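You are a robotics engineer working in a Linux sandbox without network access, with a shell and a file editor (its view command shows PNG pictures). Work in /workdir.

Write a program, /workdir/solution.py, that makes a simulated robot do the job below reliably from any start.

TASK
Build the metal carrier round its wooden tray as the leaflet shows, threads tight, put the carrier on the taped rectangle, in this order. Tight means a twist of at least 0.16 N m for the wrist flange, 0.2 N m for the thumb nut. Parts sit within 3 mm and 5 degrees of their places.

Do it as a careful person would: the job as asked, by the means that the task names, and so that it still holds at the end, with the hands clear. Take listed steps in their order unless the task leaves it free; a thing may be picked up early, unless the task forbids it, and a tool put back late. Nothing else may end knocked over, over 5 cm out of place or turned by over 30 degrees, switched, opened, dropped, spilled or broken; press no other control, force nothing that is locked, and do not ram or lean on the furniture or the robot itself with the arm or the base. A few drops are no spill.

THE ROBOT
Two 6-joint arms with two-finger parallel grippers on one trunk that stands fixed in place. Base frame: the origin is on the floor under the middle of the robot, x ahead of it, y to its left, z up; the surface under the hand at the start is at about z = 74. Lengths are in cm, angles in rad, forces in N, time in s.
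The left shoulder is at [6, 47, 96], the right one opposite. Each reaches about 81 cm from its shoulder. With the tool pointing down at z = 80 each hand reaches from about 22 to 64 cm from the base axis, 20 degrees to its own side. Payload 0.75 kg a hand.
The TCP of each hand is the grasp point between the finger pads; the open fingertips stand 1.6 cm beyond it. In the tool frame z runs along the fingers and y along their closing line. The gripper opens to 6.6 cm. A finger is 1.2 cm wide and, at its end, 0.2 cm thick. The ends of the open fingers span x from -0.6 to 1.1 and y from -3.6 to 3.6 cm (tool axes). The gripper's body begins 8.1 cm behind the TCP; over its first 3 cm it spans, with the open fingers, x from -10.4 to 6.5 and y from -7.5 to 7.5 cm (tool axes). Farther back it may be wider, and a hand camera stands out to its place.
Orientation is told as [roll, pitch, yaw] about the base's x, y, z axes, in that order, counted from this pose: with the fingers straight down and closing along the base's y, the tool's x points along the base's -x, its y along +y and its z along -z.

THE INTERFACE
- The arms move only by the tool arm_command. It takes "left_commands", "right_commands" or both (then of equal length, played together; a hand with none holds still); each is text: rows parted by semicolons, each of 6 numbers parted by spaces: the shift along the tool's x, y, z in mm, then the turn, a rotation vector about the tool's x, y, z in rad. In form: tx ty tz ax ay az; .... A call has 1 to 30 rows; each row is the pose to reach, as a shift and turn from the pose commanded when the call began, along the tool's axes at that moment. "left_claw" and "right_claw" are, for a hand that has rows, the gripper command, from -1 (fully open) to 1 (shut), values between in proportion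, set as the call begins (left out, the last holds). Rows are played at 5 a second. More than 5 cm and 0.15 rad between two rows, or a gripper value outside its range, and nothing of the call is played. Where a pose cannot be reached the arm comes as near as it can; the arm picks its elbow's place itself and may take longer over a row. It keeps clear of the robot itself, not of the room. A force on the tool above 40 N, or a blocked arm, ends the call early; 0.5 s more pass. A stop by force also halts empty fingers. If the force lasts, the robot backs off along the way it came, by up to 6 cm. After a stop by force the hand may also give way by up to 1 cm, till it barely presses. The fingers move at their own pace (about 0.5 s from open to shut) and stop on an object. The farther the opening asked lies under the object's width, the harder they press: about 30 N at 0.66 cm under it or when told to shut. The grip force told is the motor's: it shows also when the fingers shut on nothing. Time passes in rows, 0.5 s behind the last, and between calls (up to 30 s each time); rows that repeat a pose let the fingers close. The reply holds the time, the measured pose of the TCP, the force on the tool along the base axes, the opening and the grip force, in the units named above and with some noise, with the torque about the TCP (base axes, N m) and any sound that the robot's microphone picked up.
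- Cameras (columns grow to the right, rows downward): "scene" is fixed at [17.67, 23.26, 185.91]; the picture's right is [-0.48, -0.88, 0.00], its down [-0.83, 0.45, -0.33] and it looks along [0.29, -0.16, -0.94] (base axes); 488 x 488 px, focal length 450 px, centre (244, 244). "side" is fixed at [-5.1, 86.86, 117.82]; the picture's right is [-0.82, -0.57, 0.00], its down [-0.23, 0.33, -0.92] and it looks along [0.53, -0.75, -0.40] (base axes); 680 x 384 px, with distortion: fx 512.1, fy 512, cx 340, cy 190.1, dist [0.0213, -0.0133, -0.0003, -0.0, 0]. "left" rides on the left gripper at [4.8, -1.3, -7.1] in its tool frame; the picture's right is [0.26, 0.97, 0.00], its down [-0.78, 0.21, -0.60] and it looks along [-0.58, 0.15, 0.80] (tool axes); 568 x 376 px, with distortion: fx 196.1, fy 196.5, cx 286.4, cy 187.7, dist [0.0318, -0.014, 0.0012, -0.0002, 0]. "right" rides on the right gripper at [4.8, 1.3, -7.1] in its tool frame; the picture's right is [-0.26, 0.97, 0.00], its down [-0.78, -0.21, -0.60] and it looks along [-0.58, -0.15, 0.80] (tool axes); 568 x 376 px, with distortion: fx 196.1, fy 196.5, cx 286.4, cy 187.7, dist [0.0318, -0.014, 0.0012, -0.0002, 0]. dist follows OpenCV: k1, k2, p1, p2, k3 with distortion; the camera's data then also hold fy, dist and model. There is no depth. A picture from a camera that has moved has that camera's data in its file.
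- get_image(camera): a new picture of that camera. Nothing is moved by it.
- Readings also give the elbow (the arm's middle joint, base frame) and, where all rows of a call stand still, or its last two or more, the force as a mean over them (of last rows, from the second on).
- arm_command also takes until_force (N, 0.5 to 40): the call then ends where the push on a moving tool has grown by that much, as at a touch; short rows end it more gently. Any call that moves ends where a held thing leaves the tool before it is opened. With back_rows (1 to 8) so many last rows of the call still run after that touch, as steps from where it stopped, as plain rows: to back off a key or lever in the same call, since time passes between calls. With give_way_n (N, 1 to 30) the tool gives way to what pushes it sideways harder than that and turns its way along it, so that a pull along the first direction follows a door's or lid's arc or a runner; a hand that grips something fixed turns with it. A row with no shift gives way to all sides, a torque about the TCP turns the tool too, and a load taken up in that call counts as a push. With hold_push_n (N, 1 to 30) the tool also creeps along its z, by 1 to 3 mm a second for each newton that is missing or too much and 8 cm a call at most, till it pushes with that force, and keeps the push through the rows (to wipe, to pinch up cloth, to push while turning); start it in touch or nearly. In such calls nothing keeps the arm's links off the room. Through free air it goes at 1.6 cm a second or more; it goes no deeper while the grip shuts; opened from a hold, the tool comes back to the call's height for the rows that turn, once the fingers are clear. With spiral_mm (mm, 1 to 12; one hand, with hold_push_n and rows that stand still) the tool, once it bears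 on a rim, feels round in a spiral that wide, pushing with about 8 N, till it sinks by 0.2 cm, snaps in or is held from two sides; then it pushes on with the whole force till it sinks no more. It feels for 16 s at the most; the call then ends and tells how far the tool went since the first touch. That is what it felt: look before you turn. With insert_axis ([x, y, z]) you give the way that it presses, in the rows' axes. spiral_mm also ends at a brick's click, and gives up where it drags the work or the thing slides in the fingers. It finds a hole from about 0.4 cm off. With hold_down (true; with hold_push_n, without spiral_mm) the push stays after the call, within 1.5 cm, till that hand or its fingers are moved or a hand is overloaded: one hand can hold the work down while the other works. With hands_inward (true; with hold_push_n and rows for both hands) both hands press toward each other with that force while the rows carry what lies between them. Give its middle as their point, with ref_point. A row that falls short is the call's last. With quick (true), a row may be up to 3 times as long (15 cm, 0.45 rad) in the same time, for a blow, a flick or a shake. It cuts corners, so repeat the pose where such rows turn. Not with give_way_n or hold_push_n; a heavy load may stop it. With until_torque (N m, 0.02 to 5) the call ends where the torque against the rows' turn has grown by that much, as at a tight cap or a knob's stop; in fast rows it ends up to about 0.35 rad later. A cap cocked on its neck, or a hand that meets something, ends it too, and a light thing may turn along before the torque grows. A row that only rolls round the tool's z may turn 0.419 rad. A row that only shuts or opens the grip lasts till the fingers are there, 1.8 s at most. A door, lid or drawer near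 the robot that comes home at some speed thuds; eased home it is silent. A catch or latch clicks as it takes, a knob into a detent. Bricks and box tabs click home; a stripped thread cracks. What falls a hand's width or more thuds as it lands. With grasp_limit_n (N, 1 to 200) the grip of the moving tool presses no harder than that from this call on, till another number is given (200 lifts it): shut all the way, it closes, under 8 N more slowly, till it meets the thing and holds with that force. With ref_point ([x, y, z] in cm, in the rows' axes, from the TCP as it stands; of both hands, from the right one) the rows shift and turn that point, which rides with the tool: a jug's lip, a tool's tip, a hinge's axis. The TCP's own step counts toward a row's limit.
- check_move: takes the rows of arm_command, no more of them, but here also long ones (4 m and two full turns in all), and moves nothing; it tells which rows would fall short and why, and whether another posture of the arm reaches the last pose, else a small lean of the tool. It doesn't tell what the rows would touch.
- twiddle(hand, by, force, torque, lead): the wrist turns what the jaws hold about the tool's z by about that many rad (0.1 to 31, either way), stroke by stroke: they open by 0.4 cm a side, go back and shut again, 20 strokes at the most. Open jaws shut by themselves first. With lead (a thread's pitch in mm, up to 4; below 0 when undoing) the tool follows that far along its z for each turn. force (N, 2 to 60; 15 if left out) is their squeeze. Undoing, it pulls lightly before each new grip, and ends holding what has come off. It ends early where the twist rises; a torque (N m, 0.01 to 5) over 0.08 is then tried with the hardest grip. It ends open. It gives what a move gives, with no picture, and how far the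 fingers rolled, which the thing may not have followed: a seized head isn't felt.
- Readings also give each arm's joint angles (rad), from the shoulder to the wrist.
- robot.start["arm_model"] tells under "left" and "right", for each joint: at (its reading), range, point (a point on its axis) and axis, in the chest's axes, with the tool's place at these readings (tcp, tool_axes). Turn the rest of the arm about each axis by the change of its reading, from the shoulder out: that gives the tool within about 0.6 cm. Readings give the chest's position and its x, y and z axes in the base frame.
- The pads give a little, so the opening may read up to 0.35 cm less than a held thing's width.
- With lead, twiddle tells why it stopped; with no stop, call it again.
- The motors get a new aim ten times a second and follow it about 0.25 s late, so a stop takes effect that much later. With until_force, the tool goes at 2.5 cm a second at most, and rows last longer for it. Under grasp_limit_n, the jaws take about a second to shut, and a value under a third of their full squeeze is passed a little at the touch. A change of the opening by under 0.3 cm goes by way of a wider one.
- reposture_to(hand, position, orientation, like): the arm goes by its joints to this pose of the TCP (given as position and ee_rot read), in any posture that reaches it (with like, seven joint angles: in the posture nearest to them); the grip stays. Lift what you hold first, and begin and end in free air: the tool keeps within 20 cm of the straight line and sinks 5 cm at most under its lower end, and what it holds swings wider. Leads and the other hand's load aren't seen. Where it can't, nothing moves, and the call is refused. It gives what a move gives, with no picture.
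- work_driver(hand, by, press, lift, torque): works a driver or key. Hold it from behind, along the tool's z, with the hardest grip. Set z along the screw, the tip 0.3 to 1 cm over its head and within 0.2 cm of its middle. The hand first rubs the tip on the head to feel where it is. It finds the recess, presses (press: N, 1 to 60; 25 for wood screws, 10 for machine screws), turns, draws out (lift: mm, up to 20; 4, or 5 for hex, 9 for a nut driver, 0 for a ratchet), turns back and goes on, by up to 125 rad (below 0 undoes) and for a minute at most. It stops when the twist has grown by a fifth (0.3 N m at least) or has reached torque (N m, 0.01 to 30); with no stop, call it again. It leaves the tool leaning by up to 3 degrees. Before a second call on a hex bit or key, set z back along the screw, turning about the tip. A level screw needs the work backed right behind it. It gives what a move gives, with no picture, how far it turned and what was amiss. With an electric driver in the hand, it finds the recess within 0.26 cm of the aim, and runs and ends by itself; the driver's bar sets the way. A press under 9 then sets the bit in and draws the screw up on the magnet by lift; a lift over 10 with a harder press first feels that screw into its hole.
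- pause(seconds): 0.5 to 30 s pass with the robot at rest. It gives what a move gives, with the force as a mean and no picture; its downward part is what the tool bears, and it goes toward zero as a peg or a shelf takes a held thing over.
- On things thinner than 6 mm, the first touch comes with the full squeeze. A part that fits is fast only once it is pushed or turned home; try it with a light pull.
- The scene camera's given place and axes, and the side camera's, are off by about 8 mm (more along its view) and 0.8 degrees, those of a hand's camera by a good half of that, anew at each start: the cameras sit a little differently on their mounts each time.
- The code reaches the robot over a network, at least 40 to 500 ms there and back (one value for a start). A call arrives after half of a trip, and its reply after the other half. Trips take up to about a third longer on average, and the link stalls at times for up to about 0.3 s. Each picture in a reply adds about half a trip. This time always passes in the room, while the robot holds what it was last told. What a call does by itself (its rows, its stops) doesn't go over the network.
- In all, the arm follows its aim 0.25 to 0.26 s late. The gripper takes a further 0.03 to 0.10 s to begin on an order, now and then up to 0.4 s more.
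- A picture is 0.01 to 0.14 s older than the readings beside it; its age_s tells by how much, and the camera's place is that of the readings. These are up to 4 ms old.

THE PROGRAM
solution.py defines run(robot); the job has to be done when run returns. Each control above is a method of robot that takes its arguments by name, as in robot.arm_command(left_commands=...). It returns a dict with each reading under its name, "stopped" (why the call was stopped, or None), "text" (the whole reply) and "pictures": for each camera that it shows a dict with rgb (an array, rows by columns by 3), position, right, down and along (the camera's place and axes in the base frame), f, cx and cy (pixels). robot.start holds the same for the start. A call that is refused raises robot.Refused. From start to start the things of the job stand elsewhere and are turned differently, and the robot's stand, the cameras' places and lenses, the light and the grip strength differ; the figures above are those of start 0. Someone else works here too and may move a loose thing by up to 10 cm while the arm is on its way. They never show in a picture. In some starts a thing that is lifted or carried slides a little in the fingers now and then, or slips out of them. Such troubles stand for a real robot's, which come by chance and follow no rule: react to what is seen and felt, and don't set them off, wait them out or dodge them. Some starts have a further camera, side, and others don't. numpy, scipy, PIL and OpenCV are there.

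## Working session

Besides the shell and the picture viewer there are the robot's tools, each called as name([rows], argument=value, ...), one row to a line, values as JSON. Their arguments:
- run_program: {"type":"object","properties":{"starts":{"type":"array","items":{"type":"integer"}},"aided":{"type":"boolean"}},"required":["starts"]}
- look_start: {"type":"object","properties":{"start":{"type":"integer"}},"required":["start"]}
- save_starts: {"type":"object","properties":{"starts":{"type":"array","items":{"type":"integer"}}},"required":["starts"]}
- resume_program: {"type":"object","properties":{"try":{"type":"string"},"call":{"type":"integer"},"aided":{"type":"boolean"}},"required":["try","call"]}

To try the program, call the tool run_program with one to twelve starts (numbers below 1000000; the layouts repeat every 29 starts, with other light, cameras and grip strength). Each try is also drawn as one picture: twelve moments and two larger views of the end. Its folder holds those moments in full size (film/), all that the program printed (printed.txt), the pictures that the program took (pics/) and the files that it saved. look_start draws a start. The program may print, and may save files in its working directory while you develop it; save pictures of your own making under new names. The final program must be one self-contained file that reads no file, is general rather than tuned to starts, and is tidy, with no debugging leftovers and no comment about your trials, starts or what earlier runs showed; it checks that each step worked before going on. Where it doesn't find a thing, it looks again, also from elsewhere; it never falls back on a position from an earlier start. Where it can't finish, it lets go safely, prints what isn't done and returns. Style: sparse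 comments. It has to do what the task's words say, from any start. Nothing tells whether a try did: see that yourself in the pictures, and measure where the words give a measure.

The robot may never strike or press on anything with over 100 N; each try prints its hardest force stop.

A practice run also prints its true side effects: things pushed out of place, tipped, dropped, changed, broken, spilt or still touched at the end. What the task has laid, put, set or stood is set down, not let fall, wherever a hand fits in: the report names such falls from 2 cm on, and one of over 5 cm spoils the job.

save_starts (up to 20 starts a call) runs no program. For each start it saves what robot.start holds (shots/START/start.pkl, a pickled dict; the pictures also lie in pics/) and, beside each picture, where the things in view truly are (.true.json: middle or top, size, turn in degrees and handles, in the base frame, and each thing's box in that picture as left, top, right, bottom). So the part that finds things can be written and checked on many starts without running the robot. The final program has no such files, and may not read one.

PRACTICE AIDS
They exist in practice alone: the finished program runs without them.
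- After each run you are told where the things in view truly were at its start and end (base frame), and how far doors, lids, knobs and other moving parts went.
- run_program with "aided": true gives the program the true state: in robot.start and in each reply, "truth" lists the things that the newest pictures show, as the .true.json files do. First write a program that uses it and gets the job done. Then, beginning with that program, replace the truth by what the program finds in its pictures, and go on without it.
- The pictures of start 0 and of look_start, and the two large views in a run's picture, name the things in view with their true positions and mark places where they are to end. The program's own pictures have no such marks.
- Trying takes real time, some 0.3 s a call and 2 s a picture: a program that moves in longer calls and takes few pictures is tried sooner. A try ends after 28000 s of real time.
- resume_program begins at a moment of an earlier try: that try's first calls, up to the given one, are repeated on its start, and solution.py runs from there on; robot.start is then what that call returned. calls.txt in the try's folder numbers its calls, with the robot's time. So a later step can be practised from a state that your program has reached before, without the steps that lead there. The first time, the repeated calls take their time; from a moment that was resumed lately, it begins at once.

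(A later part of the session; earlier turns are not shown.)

```bash
cd /workdir && cat src/e_world.py src/f_arm.py
```

```text
# ---------------------------------------------------------------- things and cameras

class Mark:
    """Where a thing stands on the table, for as long as nothing moves it."""
    LOOSE = spread(3, 3, 0.01, 0.001, 0.001, 0.3)

    def __init__(self, pose, shift=0.3, turn=0.03):
        self.first = self.pose = flat(*pose.p[:2], pose.yaw)
        self.cov = spread(shift, shift, 0.01, 0.001, 0.001, turn)


class Thing:
    """A part. It stands on the table at its mark, or rides on its base (a hand or another thing) at rel.

    Home is where it ought to ride, and play the covariance of rel about that.
    """

    def __init__(self, name, shape, period):
        self.name, self.shape, self.period = name, shape, period
        self.base = self.rel = self.home = self.mark = self.play = self.last = self.origin = None
        self.radius = norm(np.abs(shape.boxes).sum(1), axis=1).max() if len(shape.boxes) else 0.0

    @property
    def stack(self):
        """The things that it rides on, from the bottom up, and itself."""
        return (self.base.stack if isinstance(self.base, Thing) else []) + [self]

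    @property
    def known(self):
        return bool(self.stack[0].mark or self.stack[0].base)

    @property
    def pose(self):
        return self.mark.pose if self.base is None else self.base.pose @ self.rel

    def put(self, pose):
        if self.base is None:
            self.mark.pose = pose
        else:
            self.rel = self.base.pose.inv @ pose

    def stand(self, pose, shift=0.3, turn=0.03):
        self.base, self.mark = None, Mark(pose, shift, turn)

    def ride(self, base, rel, play):
        self.base, self.rel, self.home, self.play, self.mark = base, rel, rel, play, None

    def lose(self):
        self.last = self.pose.p
        self.base = self.mark = None

    def on(self, other):
        return other in self.stack or self.stack[0].base is other


class Eye:
    """The scene camera, with what is known of its errors: x[6:] nudges it."""
    DOUBT = vec(*[1e-3] * 6, 1.0, 1.0, 1.8, 0.012, 0.012, 0.012)

    def __init__(self, name, mount):
        self.name, self.mount, self.x, self.cov = name, mount, np.zeros(12), spread(*self.DOUBT)

    def angles_of(self, view):
        return np.zeros(6)

    def camera(self, q):
        """The camera's pose, and how each error nudges it."""
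        return self.mount.nudged(self.x[6:]), np.c_[np.zeros((6, 6)), np.eye(6)]


class Sighting:
    """What one picture says of a mark, or of the fingers where there is none."""

    def __init__(self, view, mark, fit):
        self.eye, self.q, self.mark = view.eye, view.q, mark
        self.rel, self.weight = fit.verdict()

    def terms(self):
        """The miss, and its slopes by the eye's errors and by the mark's pose."""
        cam, J = self.eye.camera(self.q)
        if self.mark is None:
            pose, J[:, :6] = chain(self.eye.name, self.q + self.eye.x[:6])[0], 0
        else:
            pose = self.mark.pose
        into = both(cam.R.T)
        return (cam.inv @ pose).minus(self.rel), -into @ lever(pose.p - cam.p) @ J, into


def adjust(eyes, sightings, rounds=2):
    """Finds the errors of arms and cameras, and the marks, that agree best with all sightings."""
    marks = list({id(s.mark): s.mark for s in sightings if s.mark}.values())
    ends = np.cumsum([0] + [12] * len(eyes) + [6] * len(marks))
    slot = {id(o): np.arange(a, b) for o, a, b in zip(eyes + marks, ends, ends[1:])}
    prior = 1 / np.concatenate([e.DOUBT ** 2 for e in eyes] + [np.diag(Mark.LOOSE)] * len(marks))
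    for again in range(rounds):
        H = np.diag(prior)
        b = -prior * np.concatenate([e.x for e in eyes] + [m.pose.minus(m.first) for m in marks])
        for s in sightings:
            miss, J, by_mark = s.terms()
            at = slot[id(s.eye)]
            if s.mark:
                J, at = np.c_[J, by_mark], np.r_[at, slot[id(s.mark)]]
            s.miss = miss @ s.weight @ miss
            W = s.weight / (1 + s.miss / 15) if again or hasattr(s, "used") else s.weight
            H[np.ix_(at, at)] += J.T @ W @ J
            b[at] -= J.T @ W @ miss
            s.used = True
        cov = np.linalg.inv(H)
        step = cov @ b
        for o in eyes + marks:
            at = slot[id(o)]
            o.cov = cov[np.ix_(at, at)]
            if o in eyes:
                o.x = o.x + step[at]
            else:
                o.pose = o.pose.nudged(step[at])


def reconcile(things, views, fits):
    """Puts things where their plays and the (view, thing, fit) triples agree best, in the frame of the last view."""
    slot = {o: slice(6 * i, 6 * i + 6) for i, o in enumerate(things + views)}
    terms = []

    def term(miss, weight, *parts):
        J = np.zeros((6, 6 * len(slot)))
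        for o, part in parts:
            J[:, slot[o]] = part
        terms.append((J, miss, weight))

    for view in views:
        term(np.zeros(6), spread(*[2.5] * 3, *[100] * 3) * (1e6 if view is views[-1] else 1), (view, np.eye(6)))
    for t in things:
        if t.base is None:
            term(np.zeros(6), spread(6, 6, 12, 300, 300, 120), (t, np.eye(6)))
        else:
            base = [(t.base, -lever(t.pose.p - t.base.pose.p))] * (t.base in things)
            term(t.pose.minus(t.base.pose @ t.home), np.linalg.inv(turned(t.play, t.base.pose.R)), (t, np.eye(6)), *base)
    for view, t, fit in fits:
        cam, (rel, weight) = view.eye.camera(view.q)[0], fit.verdict()
        term(t.pose.minus(cam @ rel), turned(weight, cam.R), (t, np.eye(6)), (view, -lever(t.pose.p - cam.p)))
    step = -np.linalg.solve(sum(J.T @ W @ J for J, _, W in terms), sum(J.T @ W @ miss for J, miss, W in terms))
    for t, pose in [(t, t.pose.nudged(step[slot[t]])) for t in things]:
        t.put(pose)
        if isinstance(t.base, Arm):
            t.home = t.rel


# ---------------------------------------------------------------- the arms

LOW = vec(-1.7, -1.2, 0.55, -1.6, 0.14, -2.93)
HIGH = vec(1.9, 1.15, 2.7, 1.6, 1.95, 2.93)
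OPEN = 6.6
STIFFNESS = vec(np.inf, 16000, 40000, np.inf, 5000, np.inf)
SUBSETS = grid(*[(0, 1)] * 6)[1:]


class Arm(Eye):
    """An arm with its hand camera; x[:6] are the errors of its joint readings."""
    DOUBT = vec(0.012, 0.012, 0.015, 0.05, 0.05, 0.08, 0.4, 0.45, 0.45, 0.006, 0.006, 0.006)

    def __init__(self, robot, name):
        self.robot, self.name, self.snapped = robot, name, False
        self.read(robot.start)
        self.load, self.stick, self.unsure = 0.0, np.zeros(6), spread(*[0] * 6, 0.0005, 0.002, *[0.001] * 4)
        self.guess_aim(chain(name, self.q + self.lead(self.q, 0))[0], 0.15)
        picture = robot.start["pictures"].get(name) or robot.get_image(camera=name)["pictures"][name]
        super().__init__(name, self.told.inv @ View(picture).told)

    def read(self, reply):
        roll, pitch, yaw = reply[self.name + "_ee_rot"]
        self.told = Pose(reply[self.name + "_position"], Rz(yaw) @ Ry(pitch) @ Rx(roll) @ DOWN)
        self.q, self.width = joints(self.name, self.told), reply[self.name + "_gripper_width"]
        self.reply, self.twist = reply, -self.told.R[:, 2] @ reply[self.name + "_moment"]
        sounds = reply.get("heard") or ""
        self.snapped = (self.snapped or "snap" in sounds or "click" in sounds) and "pop" not in sounds

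    def angles_of(self, view):
        self.q = joints(self.name, view.told @ self.mount.inv)
        return self.q

    def camera(self, q):
        tool, axes, points = chain(self.name, q + self.x[:6])
        cam = tool @ self.mount.nudged(self.x[6:])
        return cam, np.c_[np.c_[np.cross(axes, cam.p - points), axes].T, both(tool.R)]

    @property
    def angles(self):
        return self.q + self.x[:6]

    @property
    def pose(self):
        return chain(self.name, self.angles)[0]

    def strain(self, T):
        """How awkward these tool poses are for the arm; infinite where it cannot take them."""
        q = joints(self.name, T) - self.x[:6]
        reach = stretch(self.name, T)
        reach = np.maximum(reach, np.sqrt(UPPER ** 2 + FORE ** 2 + 2 * UPPER * FORE * np.cos(q[..., 2] - CRANK)))
        cost = (np.maximum(reach - 52, 0) / 4) ** 2 + 2 * np.maximum(reach - 57, 0) ** 2 + 0.5 * q[..., 3] ** 2
        cost += (np.maximum(0.6 - q[..., 4], 0) / 0.35) ** 2 + (np.maximum(np.abs(q[..., 5]) - 2.4, 0) / 0.6) ** 2
        return np.where(np.all((q > LOW) & (q < HIGH), -1) & (reach < 59.3), cost, np.inf)

    def lead(self, q, way):
        """By how much the aims must lead the joints, against weight and friction, to move them that way."""
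        tool, axes, points = chain(self.name, q)
        out = Rz(SIGN[self.name] * q[..., 0])[..., :1]
        levers = (np.stack([points[..., 2, :], points[..., 3, :], tool.p], -2) - SHOULDER[self.name]) @ out
        loads = levers[..., 0] @ np.array([(0, 0.016, -0.04, 0, 0, 0), (0, 0.016, 0.052, 0, -0.1, 0),
                                           (0, 0.009, -0.012, 0, 0.1, 0)])
        sag = vec(0, 0.6, -3, 0, 0, 0) - vec(0, 16, 2.6, 0, 1.6, 0) * loads
        stick = vec(2.4, 8.7, 4.5, 3, 4, 2.8) + vec(0, 7, 2.3, 0, 0, 0) * loads
        bend = self.load * np.cross(axes, tool.p[..., None, :] - points)[..., 2] / STIFFNESS
        return (sag + way * stick) / 1000 + way * self.stick + bend

    def guess_aim(self, aim, doubt):
        """The readings do not tell the pose last commanded, so it is estimated along with the friction."""
        self.aim = aim
        self.unsure[:6], self.unsure[:, :6] = 0, 0
        self.unsure[:6, :6] = spread(*[doubt] * 3, *[doubt / 40] * 3)

    def learn(self):
        """Takes in where the joints that moved last have stopped, with nothing in the tool's way."""
        q, way = joints(self.name, self.aim), self.way
        tool, axes, points = chain(self.name, q)
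        back = np.linalg.inv(np.c_[np.cross(axes, tool.p - points), axes].T)
        H, moved = np.c_[-back, np.diag(way)], way != 0
        S = (H @ self.unsure @ H.T + back @ spread(*[0.07] * 3, *[0.0025] * 3) @ back.T + 2e-6 * np.eye(6))[moved][:, moved]
        miss = (q - self.lead(self.q, way) - self.q)[moved]
        surprise = miss @ np.linalg.solve(S, miss)
        if surprise > 30:
            self.unsure[:6, :6] += spread(*[0.05] * 3, *[0.001] * 3)
        gain = self.unsure @ H[moved].T @ np.linalg.inv(S) / max(1, surprise / 30)
        step = gain @ miss
        self.aim, self.stick = self.aim.nudged(step[:6]), self.stick + step[6:]
        self.unsure = self.unsure - gain @ H[moved] @ self.unsure + spread(*[0.005] * 3, *[1e-4] * 3, *[1e-5] * 6)

    def play(self, aims, opening=None, **options):
        """Sends aims, as the motors read them; tells whether all of them were played."""
        if opening is not None:
            options[self.name + "_claw"] = float(np.clip(1 - 2 * opening / OPEN, -1, 1))
        for i in range(0, len(aims.p), 30):
            rel, end = self.aim.inv @ aims[i:i + 30], aims[i:i + 30][-1]
            turns = log(rel.R)
            turns -= 2 * PI * unit(turns) * (np.cumsum(norm(np.diff(turns, axis=0, prepend=0), axis=1) > PI) % 2)[:, None]
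            rows = ";".join(" ".join(f"{v:.5f}" for v in row) for row in np.c_[10 * rel.p, turns])
            self.read(self.robot.arm_command(**{self.name + "_commands": rows}, **options))
            if "now the measured" in self.reply["text"]:
                self.guess_aim(self.told, 0.1)
                return False
            if self.reply["stopped"] or "out of reach" in self.reply["text"]:
                self.guess_aim(self.told, 0.5)
                return False
            carry = np.eye(12)
            carry[:6, :6] = lever(end.p - self.aim.p)
            self.aim, self.unsure = end, carry @ self.unsure @ carry.T
        return True

    def follow(self, legs, step=3.2, free=True, **options):
        """Goes along runs of joint angles; free says that the tool meets nothing on the way."""
        rows, last = [], joints(self.name, self.aim)
        for leg in legs:
            way = np.diff(leg, axis=0)
            way = np.sign(way) * (np.abs(way) * len(way) > 0.0008)
            q = leg - self.x[:6]
            aims = np.r_[[last], q + self.lead(q, np.r_[way[:1], way])]
            aims[:, 2] = np.maximum(aims[:, 2], 0.5)
            T = chain(self.name, aims)[0]
            d = T[1:].minus(T[:-1])
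            most = np.r_[3.2, np.full(len(way), step)]
            pace = np.max([norm(d[:, :3], axis=1) / most, norm(d[:, 3:], axis=1) / np.minimum(0.135, 0.07 * most),
                           np.abs(np.diff(aims[:, :3], axis=0)).max(1) / np.minimum(0.1, 0.035 * most)], 0)
            s = np.r_[0, np.cumsum(pace + 1e-9)]
            n = int(s[-1]) + 1
            marks = np.linspace(0, s[-1], n + 1)[1:]
            if n > 2:
                marks = np.interp(np.r_[np.arange(0.5, n), n], np.arange(n + 1), np.r_[0, marks])
            rows += [[np.interp(m, s, column) for column in aims.T] for m in marks]
            last = aims[-1]
        before = self.angles
        done = self.play(chain(self.name, np.array(rows + rows[-1:]))[0], **options)
        far = np.abs(leg[-1] - leg[-8:][0]) > 0.004
        self.way = way[-1] * far * done * ((self.angles - before) * way[-1] > 0.003 if len(legs) == 1 else 1)
        if free:
            self.learn()
        return done

    def straight(self, goal, start=None):
        start = start or self.pose
        d = goal.minus(start)
        count = 2 + int(norm(d[:3]) / 0.4 + norm(d[3:]) / 0.03)
        return joints(self.name, start.nudged(np.linspace(0, 1, count)[:, None] * d))

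    def line(self, goal, step=1.5, **options):
        if stretch(self.name, goal) > 60:
            raise Trouble(f"the {self.name} arm does not reach far enough")
        return self.follow([self.straight(goal)], step, **options)

    def rise(self, height, step=0.8):
        """Goes straight up, and inward as far as the arm's length demands."""
        goal = self.pose.shifted(height * EZ)
        while stretch(self.name, goal) > 59.5:
            goal = goal.shifted(0.1 * unit((SHOULDER[self.name] - goal.p) * (1, 1, 0)))
        return self.line(goal, step, free=False)

    def settle(self, goal, points=(TIP,), within=0.07, height=0.15, tries=5, hover=0.0, lean=0.02):
        """Brings points of the tool to where the goal has them, by as few joints as will do.

        With hover it stays that much higher, so that a dip takes the points there.
        """
        urge = np.zeros(6)
        for i in range(tries + 1):
            q = self.angles
            tool, axes, hubs = chain(self.name, q)
            shifts = np.r_[np.cross(axes[:, None], tool(points) - hubs[:, None]), [tool(points) - goal(points)]]
            up = shifts[..., 2].mean(1)
            A = np.c_[shifts[..., :2].reshape(7, -1) / within, np.r_[axes, [tool.minus(goal)[3:]]] / lean]
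            A = np.c_[A - bool(hover) * np.outer(up / up[1], A[1]), (up - hover * (np.arange(7) == 6)) / height]
            slope, miss = A[:6], A[6]
            if np.abs(miss).max() < 1:
                return True
            if i < tries:
                some = SUBSETS[:, :, None] * slope
                steps = -np.linalg.solve(some @ some.swapaxes(1, 2) + 400 * np.eye(6), some @ miss[:, None])[..., 0]
                left, scatter = np.abs(miss + steps @ slope), SUBSETS @ np.square(0.002 * norm(slope, axis=1))
                step = steps[np.argmin(scatter + np.square(left).sum(1) + 100 * np.maximum(left.max(1) - 0.8, 0))]
                self.follow([np.array([q, q + step + urge * np.sign(step)])], 1.5)
                urge = np.minimum(urge + 0.001, 0.004) * ((self.angles - q) * step < 0.25 * step ** 2)
        return False

    def dip(self, z, step=0.3):
        """Goes up or down to a height by the shoulder alone; friction holds the other joints."""
        q, at = self.angles, self.pose.p
        swing = (at[2] - z) / norm((at - SHOULDER[self.name])[:2])
        return self.follow([np.array([q, q + swing * np.eye(6)[1]])], step, free=swing < 0)

    def rest(self, rows=2, opening=None, **options):
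        """Lets each joint rest in the middle of its friction."""
        aim = chain(self.name, self.q + self.lead(self.q, 0))[0]
        d = aim.minus(self.aim)
        n = 1 + int(norm(d[:3]) / 3 + norm(d[3:]) / 0.1)
        return self.play(self.aim.nudged(np.minimum(np.arange(1, n + rows) / n, 1)[:, None] * d), opening, **options)

    def jaws(self, opening, rows=3, **options):
        return self.rest(rows, opening, **options)

    def bear(self, load):
        """Takes a change of the weight in the hand into account."""
        self.load = load
        self.unsure[:3, :3] += spread(0.02, 0.02, 0.08)

    def press(self, force):
        """Pushes straight down with about that force."""
        self.load -= force
        self.follow([np.array([self.angles, self.angles + (0, 0.001, 0.001, 0, 0, 0)])], free=False)
        self.load += force

    def sway(self, turns):
        """Swings the aim about the wrist by these small turns, a row for each."""
        wrist = Pose(self.aim.p - WRIST * self.aim.R[:, 2])
        return self.play(wrist @ Pose(R=exp(turns)) @ wrist.inv @ self.aim)

    @property
    def spun(self):
        return SIGN[self.name] * self.q[5]

    def roll(self, angle, step=0.4, still=2, about=0.0, **options):
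        """Turns the tool about its own axis, or one that lies so far beside it along the pads."""
        n = 1 + int(abs(angle) / step)
        turns = Pose(about * EX, Rz(angle * np.minimum(np.arange(1, n + 1 + still) / n, 1)))
        return self.play(self.aim @ turns @ Pose(-about * EX), **options)
```

```bash
cd /workdir && cat src/g_plan.py src/h_bench.py
```

```text
# ---------------------------------------------------------------- keeping clear

def box_gaps(boxes, centres, radii):
    """The least gap between balls (last two axes) and boxes given as (rotations, middles, half sizes)."""
    R, middle, half = boxes
    flat_centres = centres.reshape(-1, 3)
    lo, hi = flat_centres.min(0) - 7, flat_centres.max(0) + 7
    extent = (np.abs(R) @ half[..., None])[..., 0]
    near = np.all((middle + extent > lo) & (middle - extent < hi), 1)
    if not near.any():
        return np.full(centres.shape[:-2], 9.0)
    R, middle, half = (a[near].astype(np.float32) for a in boxes)
    local = flat_centres.astype(np.float32) @ R.transpose(1, 2, 0).reshape(3, -1)
    d = np.abs(local.reshape(-1, 3, len(R)) - np.einsum("bi,bij->jb", middle, R)) - half.T
    gap = np.sqrt(np.square(np.maximum(d, 0)).sum(1)) + np.minimum(d.max(1), 0)
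    return (gap.min(1).reshape(centres.shape[:-1]) - radii).min(-1)


def boxes_of(placed):
    """The boxes of (shape, pose) pairs."""
    placed = [(s.boxes, T) for s, T in placed if len(s.boxes)]
    return (np.concatenate([np.zeros((0, 3, 3))] + [np.tile(T.R, (len(b), 1, 1)) for b, T in placed]),
            np.concatenate([np.zeros((0, 3))] + [T(b[:, 0]) for b, T in placed]),
            np.concatenate([np.zeros((0, 3))] + [b[:, 1] for b, T in placed]))


def arm_balls(hand, q, width, load=()):
    """Centres and radii of the balls that cover forearm, hand and load at these joint angles."""
    balls = np.vstack([hand_balls(hand, round(width, 1)), *load])
    tool, _, points = chain(hand, q)
    elbow, wrist = points[..., 2:3, :], points[..., 3:4, :]
    fore = wrist + vec(0.15, 0.35, 0.55, 0.8)[:, None] * (elbow - wrist)
    return np.concatenate([tool(balls[:, :3]), fore], -2), np.r_[balls[:, 3], [3.6] * 4]


def stand_shape():
    S = Shape()
    S.bulk((-30, 17.5), (-65, 65), (40, 84))
    for s in SIDES:
        S.bulk((-4, 15), (s * 37, s * 57), (84, 100))
    return S


def route(hand, start, goal, room, margin):
    """Joint angles to go by from start to goal; room(q) gives the gap to everything."""
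    weights = vec(50, 50, 35, 14, 18, 9)
    ends = np.array([start, goal])
    tools = chain(hand, ends)[0][:, None]
    shafts = joints(hand, tools.shifted(np.arange(0, 15, 1.5)[:, None] * EZ))
    gaps = room(shafts.reshape(-1, 6)).reshape(2, -1)
    open_up = np.minimum.accumulate(gaps, 1) > np.minimum(gaps[:, :1], margin) - 0.2
    shafts, tight = shafts[open_up], gaps[open_up] - 0.2

    def clear(q):
        away = norm((q[:, None] - shafts) * weights, axis=2)
        return room(q) >= np.minimum((tight + slope * away).min(1), margin * min(1, 0.6 + 5 * slope))

    def run(a, b):
        return np.linspace(a, b, 3 + int(norm((b - a) * weights) / 1.6))

    steps = np.r_[grid([0], [0], (2, 5, 9, 13, 17, 21, 26)), grid((-9, 0, 9), (-9, 0, 9), (1.5, 10, 20))]
    ladder = Pose(tools.p + steps @ Rz(tools.yaw[:, 0]).swapaxes(1, 2), tools.R)
    ladder = joints(hand, ladder[stretch(hand, ladder) < 58.5])
    ladder = ladder[np.all((ladder > LOW) & (ladder < HIGH), 1)]
    for count, wide, slope in ((0, 0, 0.15), (20, 0.6, 0.15), (50, 1.0, 0.08), (150, 1.4, 0.03)):
        nodes = start + np.clip(rng.uniform(-0.35, 1.35, (count, 1)), 0, 1) * (goal - start)
        d = wide * rng.normal(size=(count, 6)) * (0.15, 0.3, 0.2, 0.1, 0.08, 0.3) * rng.uniform(0.2, 1.3, (count, 1))
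        d[:, 1] = -np.abs(d[:, 1])
        d[:, 4] -= (d[:, 1] + d[:, 2]) * np.cos(nodes[:, 3])
        nodes = np.r_[ladder, np.clip(nodes + d, np.minimum(LOW + 0.1, ends.min(0)), np.maximum(HIGH - 0.1, ends.max(0)))]
        nodes = np.r_[ends, nodes[clear(nodes)]] if count else ends
        cost, good = norm((nodes[:, None] - nodes) * weights, axis=2) + 5, set()
        for _ in range(2 + 5 * count):
            before = dijkstra(cost, indices=1, return_predecessors=True)[1]
            if before[0] < 0:
                break
            path = [0]
            while path[-1] != 1:
                path.append(before[path[-1]])
            for a, b in zip(path, path[1:]):
                if (a, b) not in good and not clear(run(nodes[a], nodes[b])).all():
                    near = np.exp(-np.square(norm((nodes[[a, b], None] - nodes) * weights, axis=2) / 10))
                    cost += 6 * (np.outer(*near) + np.outer(*near[::-1])) * (cost > 0)
                    cost[a, b] = cost[b, a] = 0
                    break
                good.add((a, b))
            else:
                return [run(nodes[a], nodes[b]) for a, b in zip(path, path[1:])]
    return None


# ---------------------------------------------------------------- finding things

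IN_GROOVE = spread(0.12, 0.1, 0.03, 0.001, 0.008, 0.018)


class Bench:
    """The things on the table, and what the cameras tell of them."""

    def __init__(self, robot):
        self.robot, self.sightings, self.mistakes = robot, [], []
        self.left, self.right = self.arms = [Arm(robot, name) for name in SHOULDER]
        self.scene = Eye("scene", View(robot.start["pictures"]["scene"]).told)
        self.things, self.stand, self.table = [], stand_shape(), np.zeros((0, 2))
        self.parked = set()

        def make(name, shape, period, count=1):
            made = [Thing(name, shape, period) for _ in range(count)]
            self.things += made
            return made if count > 1 else made[0]

        self.leaflet = make("leaflet", leaflet_shape(), 2 * PI)
        self.tape = make("rectangle", tape_shape(), PI)
        self.carrier = make("carrier", carrier_shape(), 2 * PI)
        self.tray = make("tray", tray_shape(), PI)
        self.pad = make("pad", pad_shape(), PI)
        self.rack = make("rack", rack_shape(), PI)
        self.head = make("head", head_shape(), PI)
        self.flange = make("flange", flange_shape(), 0)
        self.nuts = make("nut", nut_shape(), 0, 2)
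        self.couplers = make("coupler", coupler_shape(), 0, 2)
        self.cartridges = make("cartridge", cartridge_shape(), 2 * PI, 5)
        self.plates = make("plate", plate_shape(), PI, 2)
        for i, cartridge in enumerate(self.cartridges):
            cartridge.ride(self.pad, Pose((0, PITCH * (i - 2), 1.37)), IN_GROOVE)
        for side, plate in zip(SIDES, self.plates):
            plate.ride(self.rack, Pose((2.5 * side, 0, 1)), spread(0.05, 0.25, 0.03, 0.003, 0.02, 0.01))

    def placed(self, *but):
        return [t for t in self.things if t.known and not any(t.on(b) for b in but)]

    @contextlib.contextmanager
    def supposing(self, *built):
        """Takes (thing, seat) pairs as built in; this and all that is done to the things is undone afterwards."""
        saved = [(t, dict(vars(t))) for t in self.things]
        for thing, seat in built:
            thing.ride(seat.base, seat.rel, seat.play)
        try:
            yield
        finally:
            for thing, state in saved:
                vars(thing).update(state)

    def picture(self, eye):
        view = View(self.robot.get_image(camera=eye.name)["pictures"][eye.name])
        view.eye, view.q = eye, eye.angles_of(view)
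        return view

    def screens(self, view, cam, pose, radius, *but):
        """What may hide a thing of that size and pose, in the camera's frame."""
        out, back, to = [], cam.inv, pose.p - cam.p
        for arm in self.arms:
            if arm is view.eye or arm not in self.parked:
                out.append(((finger_shape if arm is view.eye else hand_shape)(round(arm.width, 1)), back @ arm.pose, 0.12))
        for t in self.placed():
            d = t.pose.p - cam.p
            gap = norm(d - np.clip(d @ to / (to @ to), 0, 1) * to)
            if t not in but and len(t.shape.solids) and gap < radius + t.radius:
                out.append((t.shape, back @ t.pose, 0.06))
        return out

    def fit(self, view, thing, pose, cov, whole=False):
        """Fits a thing near a pose with that covariance; whole takes in what rides on it."""
        cam, J = view.eye.camera(view.q)
        riders = [t for t in self.things if t.base is thing]
        shape = thing.shape
        if whole and riders:
            shape = Shape().add(shape, Pose())
            shape.spots = thing.shape.spots
            for t in riders:
                shape.add(t.shape, t.rel)
        J = lever(pose.p - cam.p) @ J
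        if thing.base is view.eye:
            J[:, :6] = 0
        doubt = 2 * J @ view.eye.cov @ J.T + spread(0.03, 0.03, 0.05, 0.002, 0.002, 0.002)
        others = self.screens(view, cam, pose, thing.radius, thing, *riders)
        others += [(t.shape, cam.inv @ pose @ t.rel, 0.06) for t in riders if not whole]
        fit = Fit(view, shape, cam.inv @ pose, turned(cov + doubt, cam.R.T), others)
        fit.pose, fit.doubt = cam @ fit.rel, doubt
        return fit

    def record(self, view, mark, fit):
        self.sightings.append(Sighting(view, mark, fit))
        recent = [s for s in self.sightings[:-90] if s.mark is None or any(t.mark is s.mark for t in self.things)]
        self.sightings = recent + self.sightings[-90:]
        adjust([*self.arms, self.scene], self.sightings)

    def candidates(self, view, thing, around=None):
        """Fits at the places whose colours suit the thing best."""
        cam = view.eye.camera(view.q)[0]
        step = 0.5 if thing.period == 0 else 1.3
        xy = grid(np.arange(16, 100, step), np.arange(-85, 80, step))
        if around is not None:
            xy = xy[norm(xy - around[:2], axis=1) < 14]
        at = np.c_[xy, np.full(len(xy), TABLE + 0.5)]
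        at = at[view.inside(view.project(cam.inv(at)), -20 * (thing.period > 0)) & (cam.inv(at)[:, 2] > 5)]
        taken = boxes_of((t.shape, t.pose) for t in self.placed(thing))
        at = at[box_gaps(taken, at[:, None], 0) > 0.4] if len(at) else at
        if not len(at):
            return []
        maps = view.soften("colours", max(1, round(0.5 * step * view.f[0] / np.median(norm(at - cam.p, axis=1)))))
        yaws = np.arange(0, max(thing.period, 0.1) - 0.01, PI / 18)
        scores = np.array([tint(view, thing.shape.spots, cam.inv @ flat(*at.T[:2], yaw), maps) for yaw in yaws]).ravel()
        tried = np.c_[np.tile(at[:, :2], (len(yaws), 1)), np.repeat(yaws, len(at))]
        best = np.argsort(-scores)[:3000]
        best = best[peaks(tried[best] * (1, 1, 8), scores[best], 3.0, 5)]
        cov = spread(0.8 * step, 0.8 * step, 0.01, 0.001, 0.001, 0.08 if thing.period else 0.001)
        return [self.fit(view, thing, flat(*tried[i]), cov, True) for i in best if scores[i] > 0.55]

    def hunt(self, view, thing, around=None, ease=0.0):
        """Looks for a thing all over a picture, or round a point."""
        need = (1.75 if thing.period == 0 else 1.45) - ease
        fits = [f for f in self.candidates(view, thing, around) if f.part > 0.35 and f.share + f.tint > need
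                and f.share > 0.65 - ease and all(norm(f.pose.p - p) > 2.5 for t, p in self.mistakes if t is thing)]
        if fits:
            fit = max(fits, key=lambda f: f.score)
            thing.stand(fit.pose)
            self.record(view, thing.mark, fit)
        return bool(fits)

    def spot(self, view, thing, wide=(1, 5), least=0.15):
        """Fits a thing that should be about where it was, and moves it there; None where it does not show."""
        if thing.base is None:
            known = thing.mark.cov
            loose = spread(0.25, 0.25, 0.004, 0.0004, 0.0004, 0.02 if thing.period else 0.0002)
        else:
            known, loose = np.zeros((6, 6)), turned(thing.play, thing.base.pose.R)
        held, fit = thing.base in self.arms, None
        for k in wide:
            again = k > wide[0]
            sag = 0.6 * (again and held)
            new = self.fit(view, thing, thing.pose.shifted(-sag * EZ), known + k * k * loose + spread(0, 0, sag, 0, 0, 0))
            if new.part < max(least, 0.12 * again):
                break
            if new.share > (fit.share + 0.05 if fit else 0.55) and new.share + 0.4 * new.tint > 0.85 and new.off < 5:
                fit = new
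                if sag:
                    thing.home = thing.base.pose.inv @ fit.pose
                if not held:
                    break
        if fit is None:
            return None
        if thing.base is None:
            d = fit.pose.minus(thing.pose) * (1, 1, 0, 0, 0, thing.period > 0)
            if d @ np.linalg.solve(known + fit.doubt + spread(0.07, 0.07, 1, 1, 1, 0.006), d) > 25:
                thing.stand(fit.pose)
            self.record(view, thing.mark, fit)
            reconcile([thing], [view], [(view, thing, fit)])
        else:
            thing.put(fit.pose)
        return fit

    def measure(self, views, thing, near=None):
        """Measures a thing anew, along with what it rides on and with another stack near it."""
        stack = list(dict.fromkeys((near.stack if near else []) + thing.stack))
        fits = [(view, t, self.spot(view, t, (1.5, 4) if t.base else (1, 5), 0.04)) for view in views for t in stack]
        fits = [triple for triple in fits if triple[2]]
        reconcile(stack, views, fits)
        for some in ([thing], (near or thing).stack):
            if all(t not in some for _, t, _ in fits):
                raise Unseen(some[-1])

    def spot_fingers(self, view):
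        arm = view.eye
        cam, J = arm.camera(view.q)
        J = both(cam.R.T) @ lever(arm.pose.p - cam.p) @ J[:, 6:]
        cov = J @ arm.cov[6:, 6:] @ J.T + spread(0.03, 0.03, 0.03, 0.001, 0.001, 0.001)
        fit = Fit(view, finger_shape(round(arm.width, 2)), cam.inv @ arm.pose, cov)
        if fit.share > 0.45:
            self.record(view, None, fit)

    def other(self, arm):
        return next(a for a in self.arms if a is not arm)

    def room(self, arm, *but, width=None):
        """A function of joint angles: the gap between the arm and everything but these things.

        With a width it is for an empty hand opened so far, and the other arm is taken to be out of the way.
        """
        boxes = boxes_of([(self.stand, Pose())] + [(t.shape, t.pose) for t in self.placed(arm, *but)])
        balls = []
        if width is None:
            width = arm.width
            balls = [np.c_[(arm.pose.inv @ t.pose)(t.shape.balls()[:, :3]), t.shape.balls()[:, 3]]
                     for t in self.placed() if t.on(arm)]
            centres, radii = arm_balls(self.other(arm).name, self.other(arm).angles, OPEN)
            big = radii > 1.2
            cubes = np.tile(I3, (big.sum(), 1, 1)), centres[big], radii[big, None] + 2 * np.ones(3)
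            boxes = [np.concatenate(pair) for pair in zip(boxes, cubes)]

        def gaps(q):
            out = [np.zeros(0)]
            for i in range(0, len(q), 24):
                centres, radii = arm_balls(arm.name, q[i:i + 24], width, balls)
                out.append(np.minimum(box_gaps(boxes, centres, radii), (centres[..., 2] - radii).min(-1) - TABLE))
            return np.concatenate(out)
        return gaps

    def margin(self, arm):
        J = arm.camera(arm.q)[1][:3]
        return 1.5 + min(3.5, 2 * np.sqrt(np.trace(J @ arm.cov @ J.T)))

    def go(self, arm, goal, step=3.2):
        """Takes the tool to a pose by a free way."""
        self.parked.discard(arm)
        for _ in range(3):
            legs = route(arm.name, arm.angles, joints(arm.name, goal), self.room(arm), self.margin(arm))
            if legs is None:
                raise Trouble(f"the {arm.name} arm has no free way")
            if arm.follow(legs, step):
                return
            self.check_hold(arm)
            step = 0.5 * step
        raise Trouble(f"the {arm.name} arm is held up")

    def travel(self, arm, goal):
        if self.other(arm) not in self.parked and not self.holding(self.other(arm)):
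            self.park(self.other(arm))
        self.go(arm, goal, 2.4 if self.holding(arm) else 3.2)

    def holding(self, arm):
        return next((t for t in self.things if t.base is arm), None)

    def check_hold(self, arm):
        thing = self.holding(arm)
        if thing and arm.width < 0.6 * arm.grip.width:
            thing.lose()
            arm.bear(0)
            raise Trouble(f"the {thing.name} has slipped out")

    def best(self, arm, poses, cost, gap):
        """Index of the cheapest of the tool poses that the arm can take with that gap to everything, or None."""
        cost = cost + arm.strain(poses)
        order = np.argsort(cost)[:np.isfinite(cost).sum()]
        room = self.room(arm)
        for i in range(0, len(order), 24):
            some = order[i:i + 24]
            free = some[room(joints(arm.name, poses[some])) > gap]
            if len(free):
                return free[0]
        return None

    def way(self, arm, poses):
        return norm((joints(arm.name, poses) - arm.angles) * (1.5, 1.5, 1, 0.6, 0.6, 0.5), axis=-1)

    def vantages(self, arm, point, near, far, count=1500, slant=0.3):
        """Tool poses from which the hand's camera has a point in plain view."""
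        lean = rng.normal(size=(count, 3)) * (slant, slant, 0) * rng.uniform(0, 1.3, (count, 1))
        R = exp(lean) @ Rz(rng.uniform(-PI, PI, count)) @ DOWN
        sight = unit(np.c_[rng.uniform(-0.25, 0.25, count), rng.uniform(-0.55, -0.2, count), np.ones(count)])
        held = arm.mount(sight * rng.uniform(near, far, (count, 1)))
        return Pose(point - (R @ held[..., None])[..., 0], R)

    def park(self, arm, turn=0):
        """Folds the arm to where it hides little of the table from the scene camera."""
        az, radius, z = grid(-SIGN[arm.name] * np.linspace(-0.7, 0.9, 9), (21, 26), (97, 104)).T
        poses = Pose(np.c_[6 + radius * np.cos(az), SHOULDER[arm.name][1] + radius * np.sin(az), z], Rz(az) @ DOWN)
        q = joints(arm.name, poses)
        centres = np.concatenate([arm_balls(arm.name, q, OPEN)[0][:, -15:], chain(arm.name, q)[2][:, 2:4]], 1)
        eye = self.scene.mount.p
        shade = eye + (centres - eye) * (eye[2] - TABLE) / np.maximum(eye[2] - centres[..., 2:], 1)
        cost = (ramp(shade[..., 0], 14, 26) * ramp(shade[..., 0], 95, 80) * ramp(np.abs(shade[..., 1]), 68, 52)).sum(1)
        cost = cost + 3 * ramp(np.abs(poses.p[:, 1]), 47, 33) + turn * rng.uniform(0, 30, len(q))
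        i = self.best(arm, poses, cost + 0.3 * self.way(arm, poses), 3.0)
        if i is not None and self.way(arm, poses[i]) > 0.1:
            self.go(arm, poses[i])
        self.parked.add(arm)

    def outline(self, view):
        """Adds what the picture shows of the table's top."""
        xy = grid(np.arange(16, 100, 0.5), np.arange(-90, 90, 0.5))
        uv = view.project(view.eye.camera(view.q)[0].inv(np.c_[xy, np.full(len(xy), TABLE)]))
        green = (view.pick(view.colours, GROUND, uv, 0) > 0.8).astype(np.uint8).reshape(-1, 360)
        green = cv2.morphologyEx(green, cv2.MORPH_OPEN, np.ones((7, 7), np.uint8))
        pts = np.r_[self.table, xy[green.ravel() > 0]]
        if len(pts) > 50:
            self.table = pts[ConvexHull(pts).vertices]

    def inland(self, xy):
        """How far points lie within the table's edge."""
        sides = ConvexHull(self.table).equations
        return -(xy[..., :2] @ sides[:, :2].T + sides[:, 2]).max(-1)

    def missing(self):
        return [t for t in self.things if t.base is None and t.mark is None]

    def survey(self):
        """Finds all that is missing in the scene picture, with the arms out of the way."""
        for turn in range(3):
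            if self.missing():
                for arm in self.arms:
                    self.park(arm, turn)
                view = self.picture(self.scene)
                for ease in (0.0, 0.1 * turn + 0.1):
                    for thing in self.missing():
                        self.hunt(view, thing, ease=ease)
                self.outline(view)

    def calibrate(self, arm, views=7):
        """Looks at the large things from many sides, to learn the errors of the arm's readings."""
        large = [t for t in (self.carrier, self.tray, self.head, self.rack) if t.mark]
        good = 0
        for i in range(2 * views):
            far = norm([(t.pose.p - SHOULDER[arm.name])[:2] for t in large], axis=1)
            target = large[np.argmin(far + rng.uniform(0, 25, len(large)) * (i > 0) - 20 * (np.arange(len(large)) == 0))]
            poses = self.vantages(arm, target.pose.p + EZ, 24, 38, 600)
            poses = poses[np.isfinite(arm.strain(poses))]
            news = [np.linalg.slogdet(np.eye(6) + np.diag([400] * 3 + [2e5] * 3) @ J @ arm.cov @ J.T)[1]
                    for J in (arm.camera(q)[1] for q in joints(arm.name, poses))]
            k = self.best(arm, poses, 1.5 * self.way(arm, poses) - 2 * np.array(news), self.margin(arm) + 1)
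            if k is None:
                continue
            self.travel(arm, poses[k])
            view = self.picture(arm)
            if good < 3:
                self.spot_fingers(view)
            if self.spot(view, target, least=0.3):
                good += 1
                for thing in (self.tape, self.flange, *large, *self.nuts):
                    if thing is not target and thing.mark and norm(thing.pose.p - arm.pose.p) < 32:
                        self.spot(view, thing, (1,), 0.4)
            if good == views:
                return
        raise Trouble(f"the {arm.name} camera does not make out the parts")

    def approach(self, point, near, far, arms, slant=0.3, rate=lambda sights: 4 * (1 - unit(sights)[:, 2])):
        """Brings the camera of one of the arms to where it sees a point well; rate judges the lines of sight."""
        for more, arm in itertools.product((0, 10), arms):
            poses = self.vantages(arm, point, near + more, far + more, int(16000 * slant ** 2), slant)
            poses = poses[np.isfinite(arm.strain(poses))]
            eyes = poses(arm.mount.p)
            cost = self.way(arm, poses) + rate(eyes - point)
            screens = [(t.shape, t.pose) for t in self.placed() if t.radius > 5 and 2 < norm((t.pose.p - point)[:2]) < 30]
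            for shape, pose in screens + [(hand_shape(OPEN), self.other(arm).pose)] * bool(self.holding(self.other(arm))):
                cost += 6 * shape.hides(pose.inv(point + 3 * EZ), pose.inv(eyes), 0.3)
            k = self.best(arm, poses, cost, self.margin(arm) + 0.5)
            if k is not None:
                self.travel(arm, poses[k])
                return arm
        return None

    def look(self, point, near=16, far=26):
        """A picture of a point from the hand that gets there more easily, or None."""
        arms = sorted(self.arms, key=lambda a: norm(point - SHOULDER[a.name]) + 10 * (a in self.parked))
        arm = self.approach(point, near, far, [a for a in arms if not self.holding(a)])
        return arm and self.picture(arm)

    def confirm(self, thing):
        """Tells whether a close look shows a thing where it is thought to be."""
        for _ in range(2):
            view = self.look(thing.pose.p + EZ, 14 + thing.radius, 22 + thing.radius)
            if view and self.spot(view, thing, least=0.25):
                return True
        return False

    def search(self, thing):
        """Views that may show a thing: round its last place, from the scene camera, then all over the table."""
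        for _ in range(2 * (thing.last is not None)):
            yield self.look(np.r_[thing.last[:2] + rng.normal(size=2), TABLE], 24, 34)
        for turn in range(2):
            for arm in self.arms:
                self.park(arm, turn)
            yield self.picture(self.scene)
        for x, y in grid((46, 28, 64), (0, 26, 52, -26, -52)):
            yield self.look(vec(x, y, TABLE), 28, 38)

    def find(self, thing):
        for ease in (0.0, 0.15):
            for view in filter(None, self.search(thing)):
                if self.hunt(view, thing, ease=ease):
                    if self.confirm(thing):
                        return
                    self.mistakes.append((thing, thing.pose.p))
                    thing.mark = None
        raise Trouble(f"the {thing.name} is nowhere to be seen")
```

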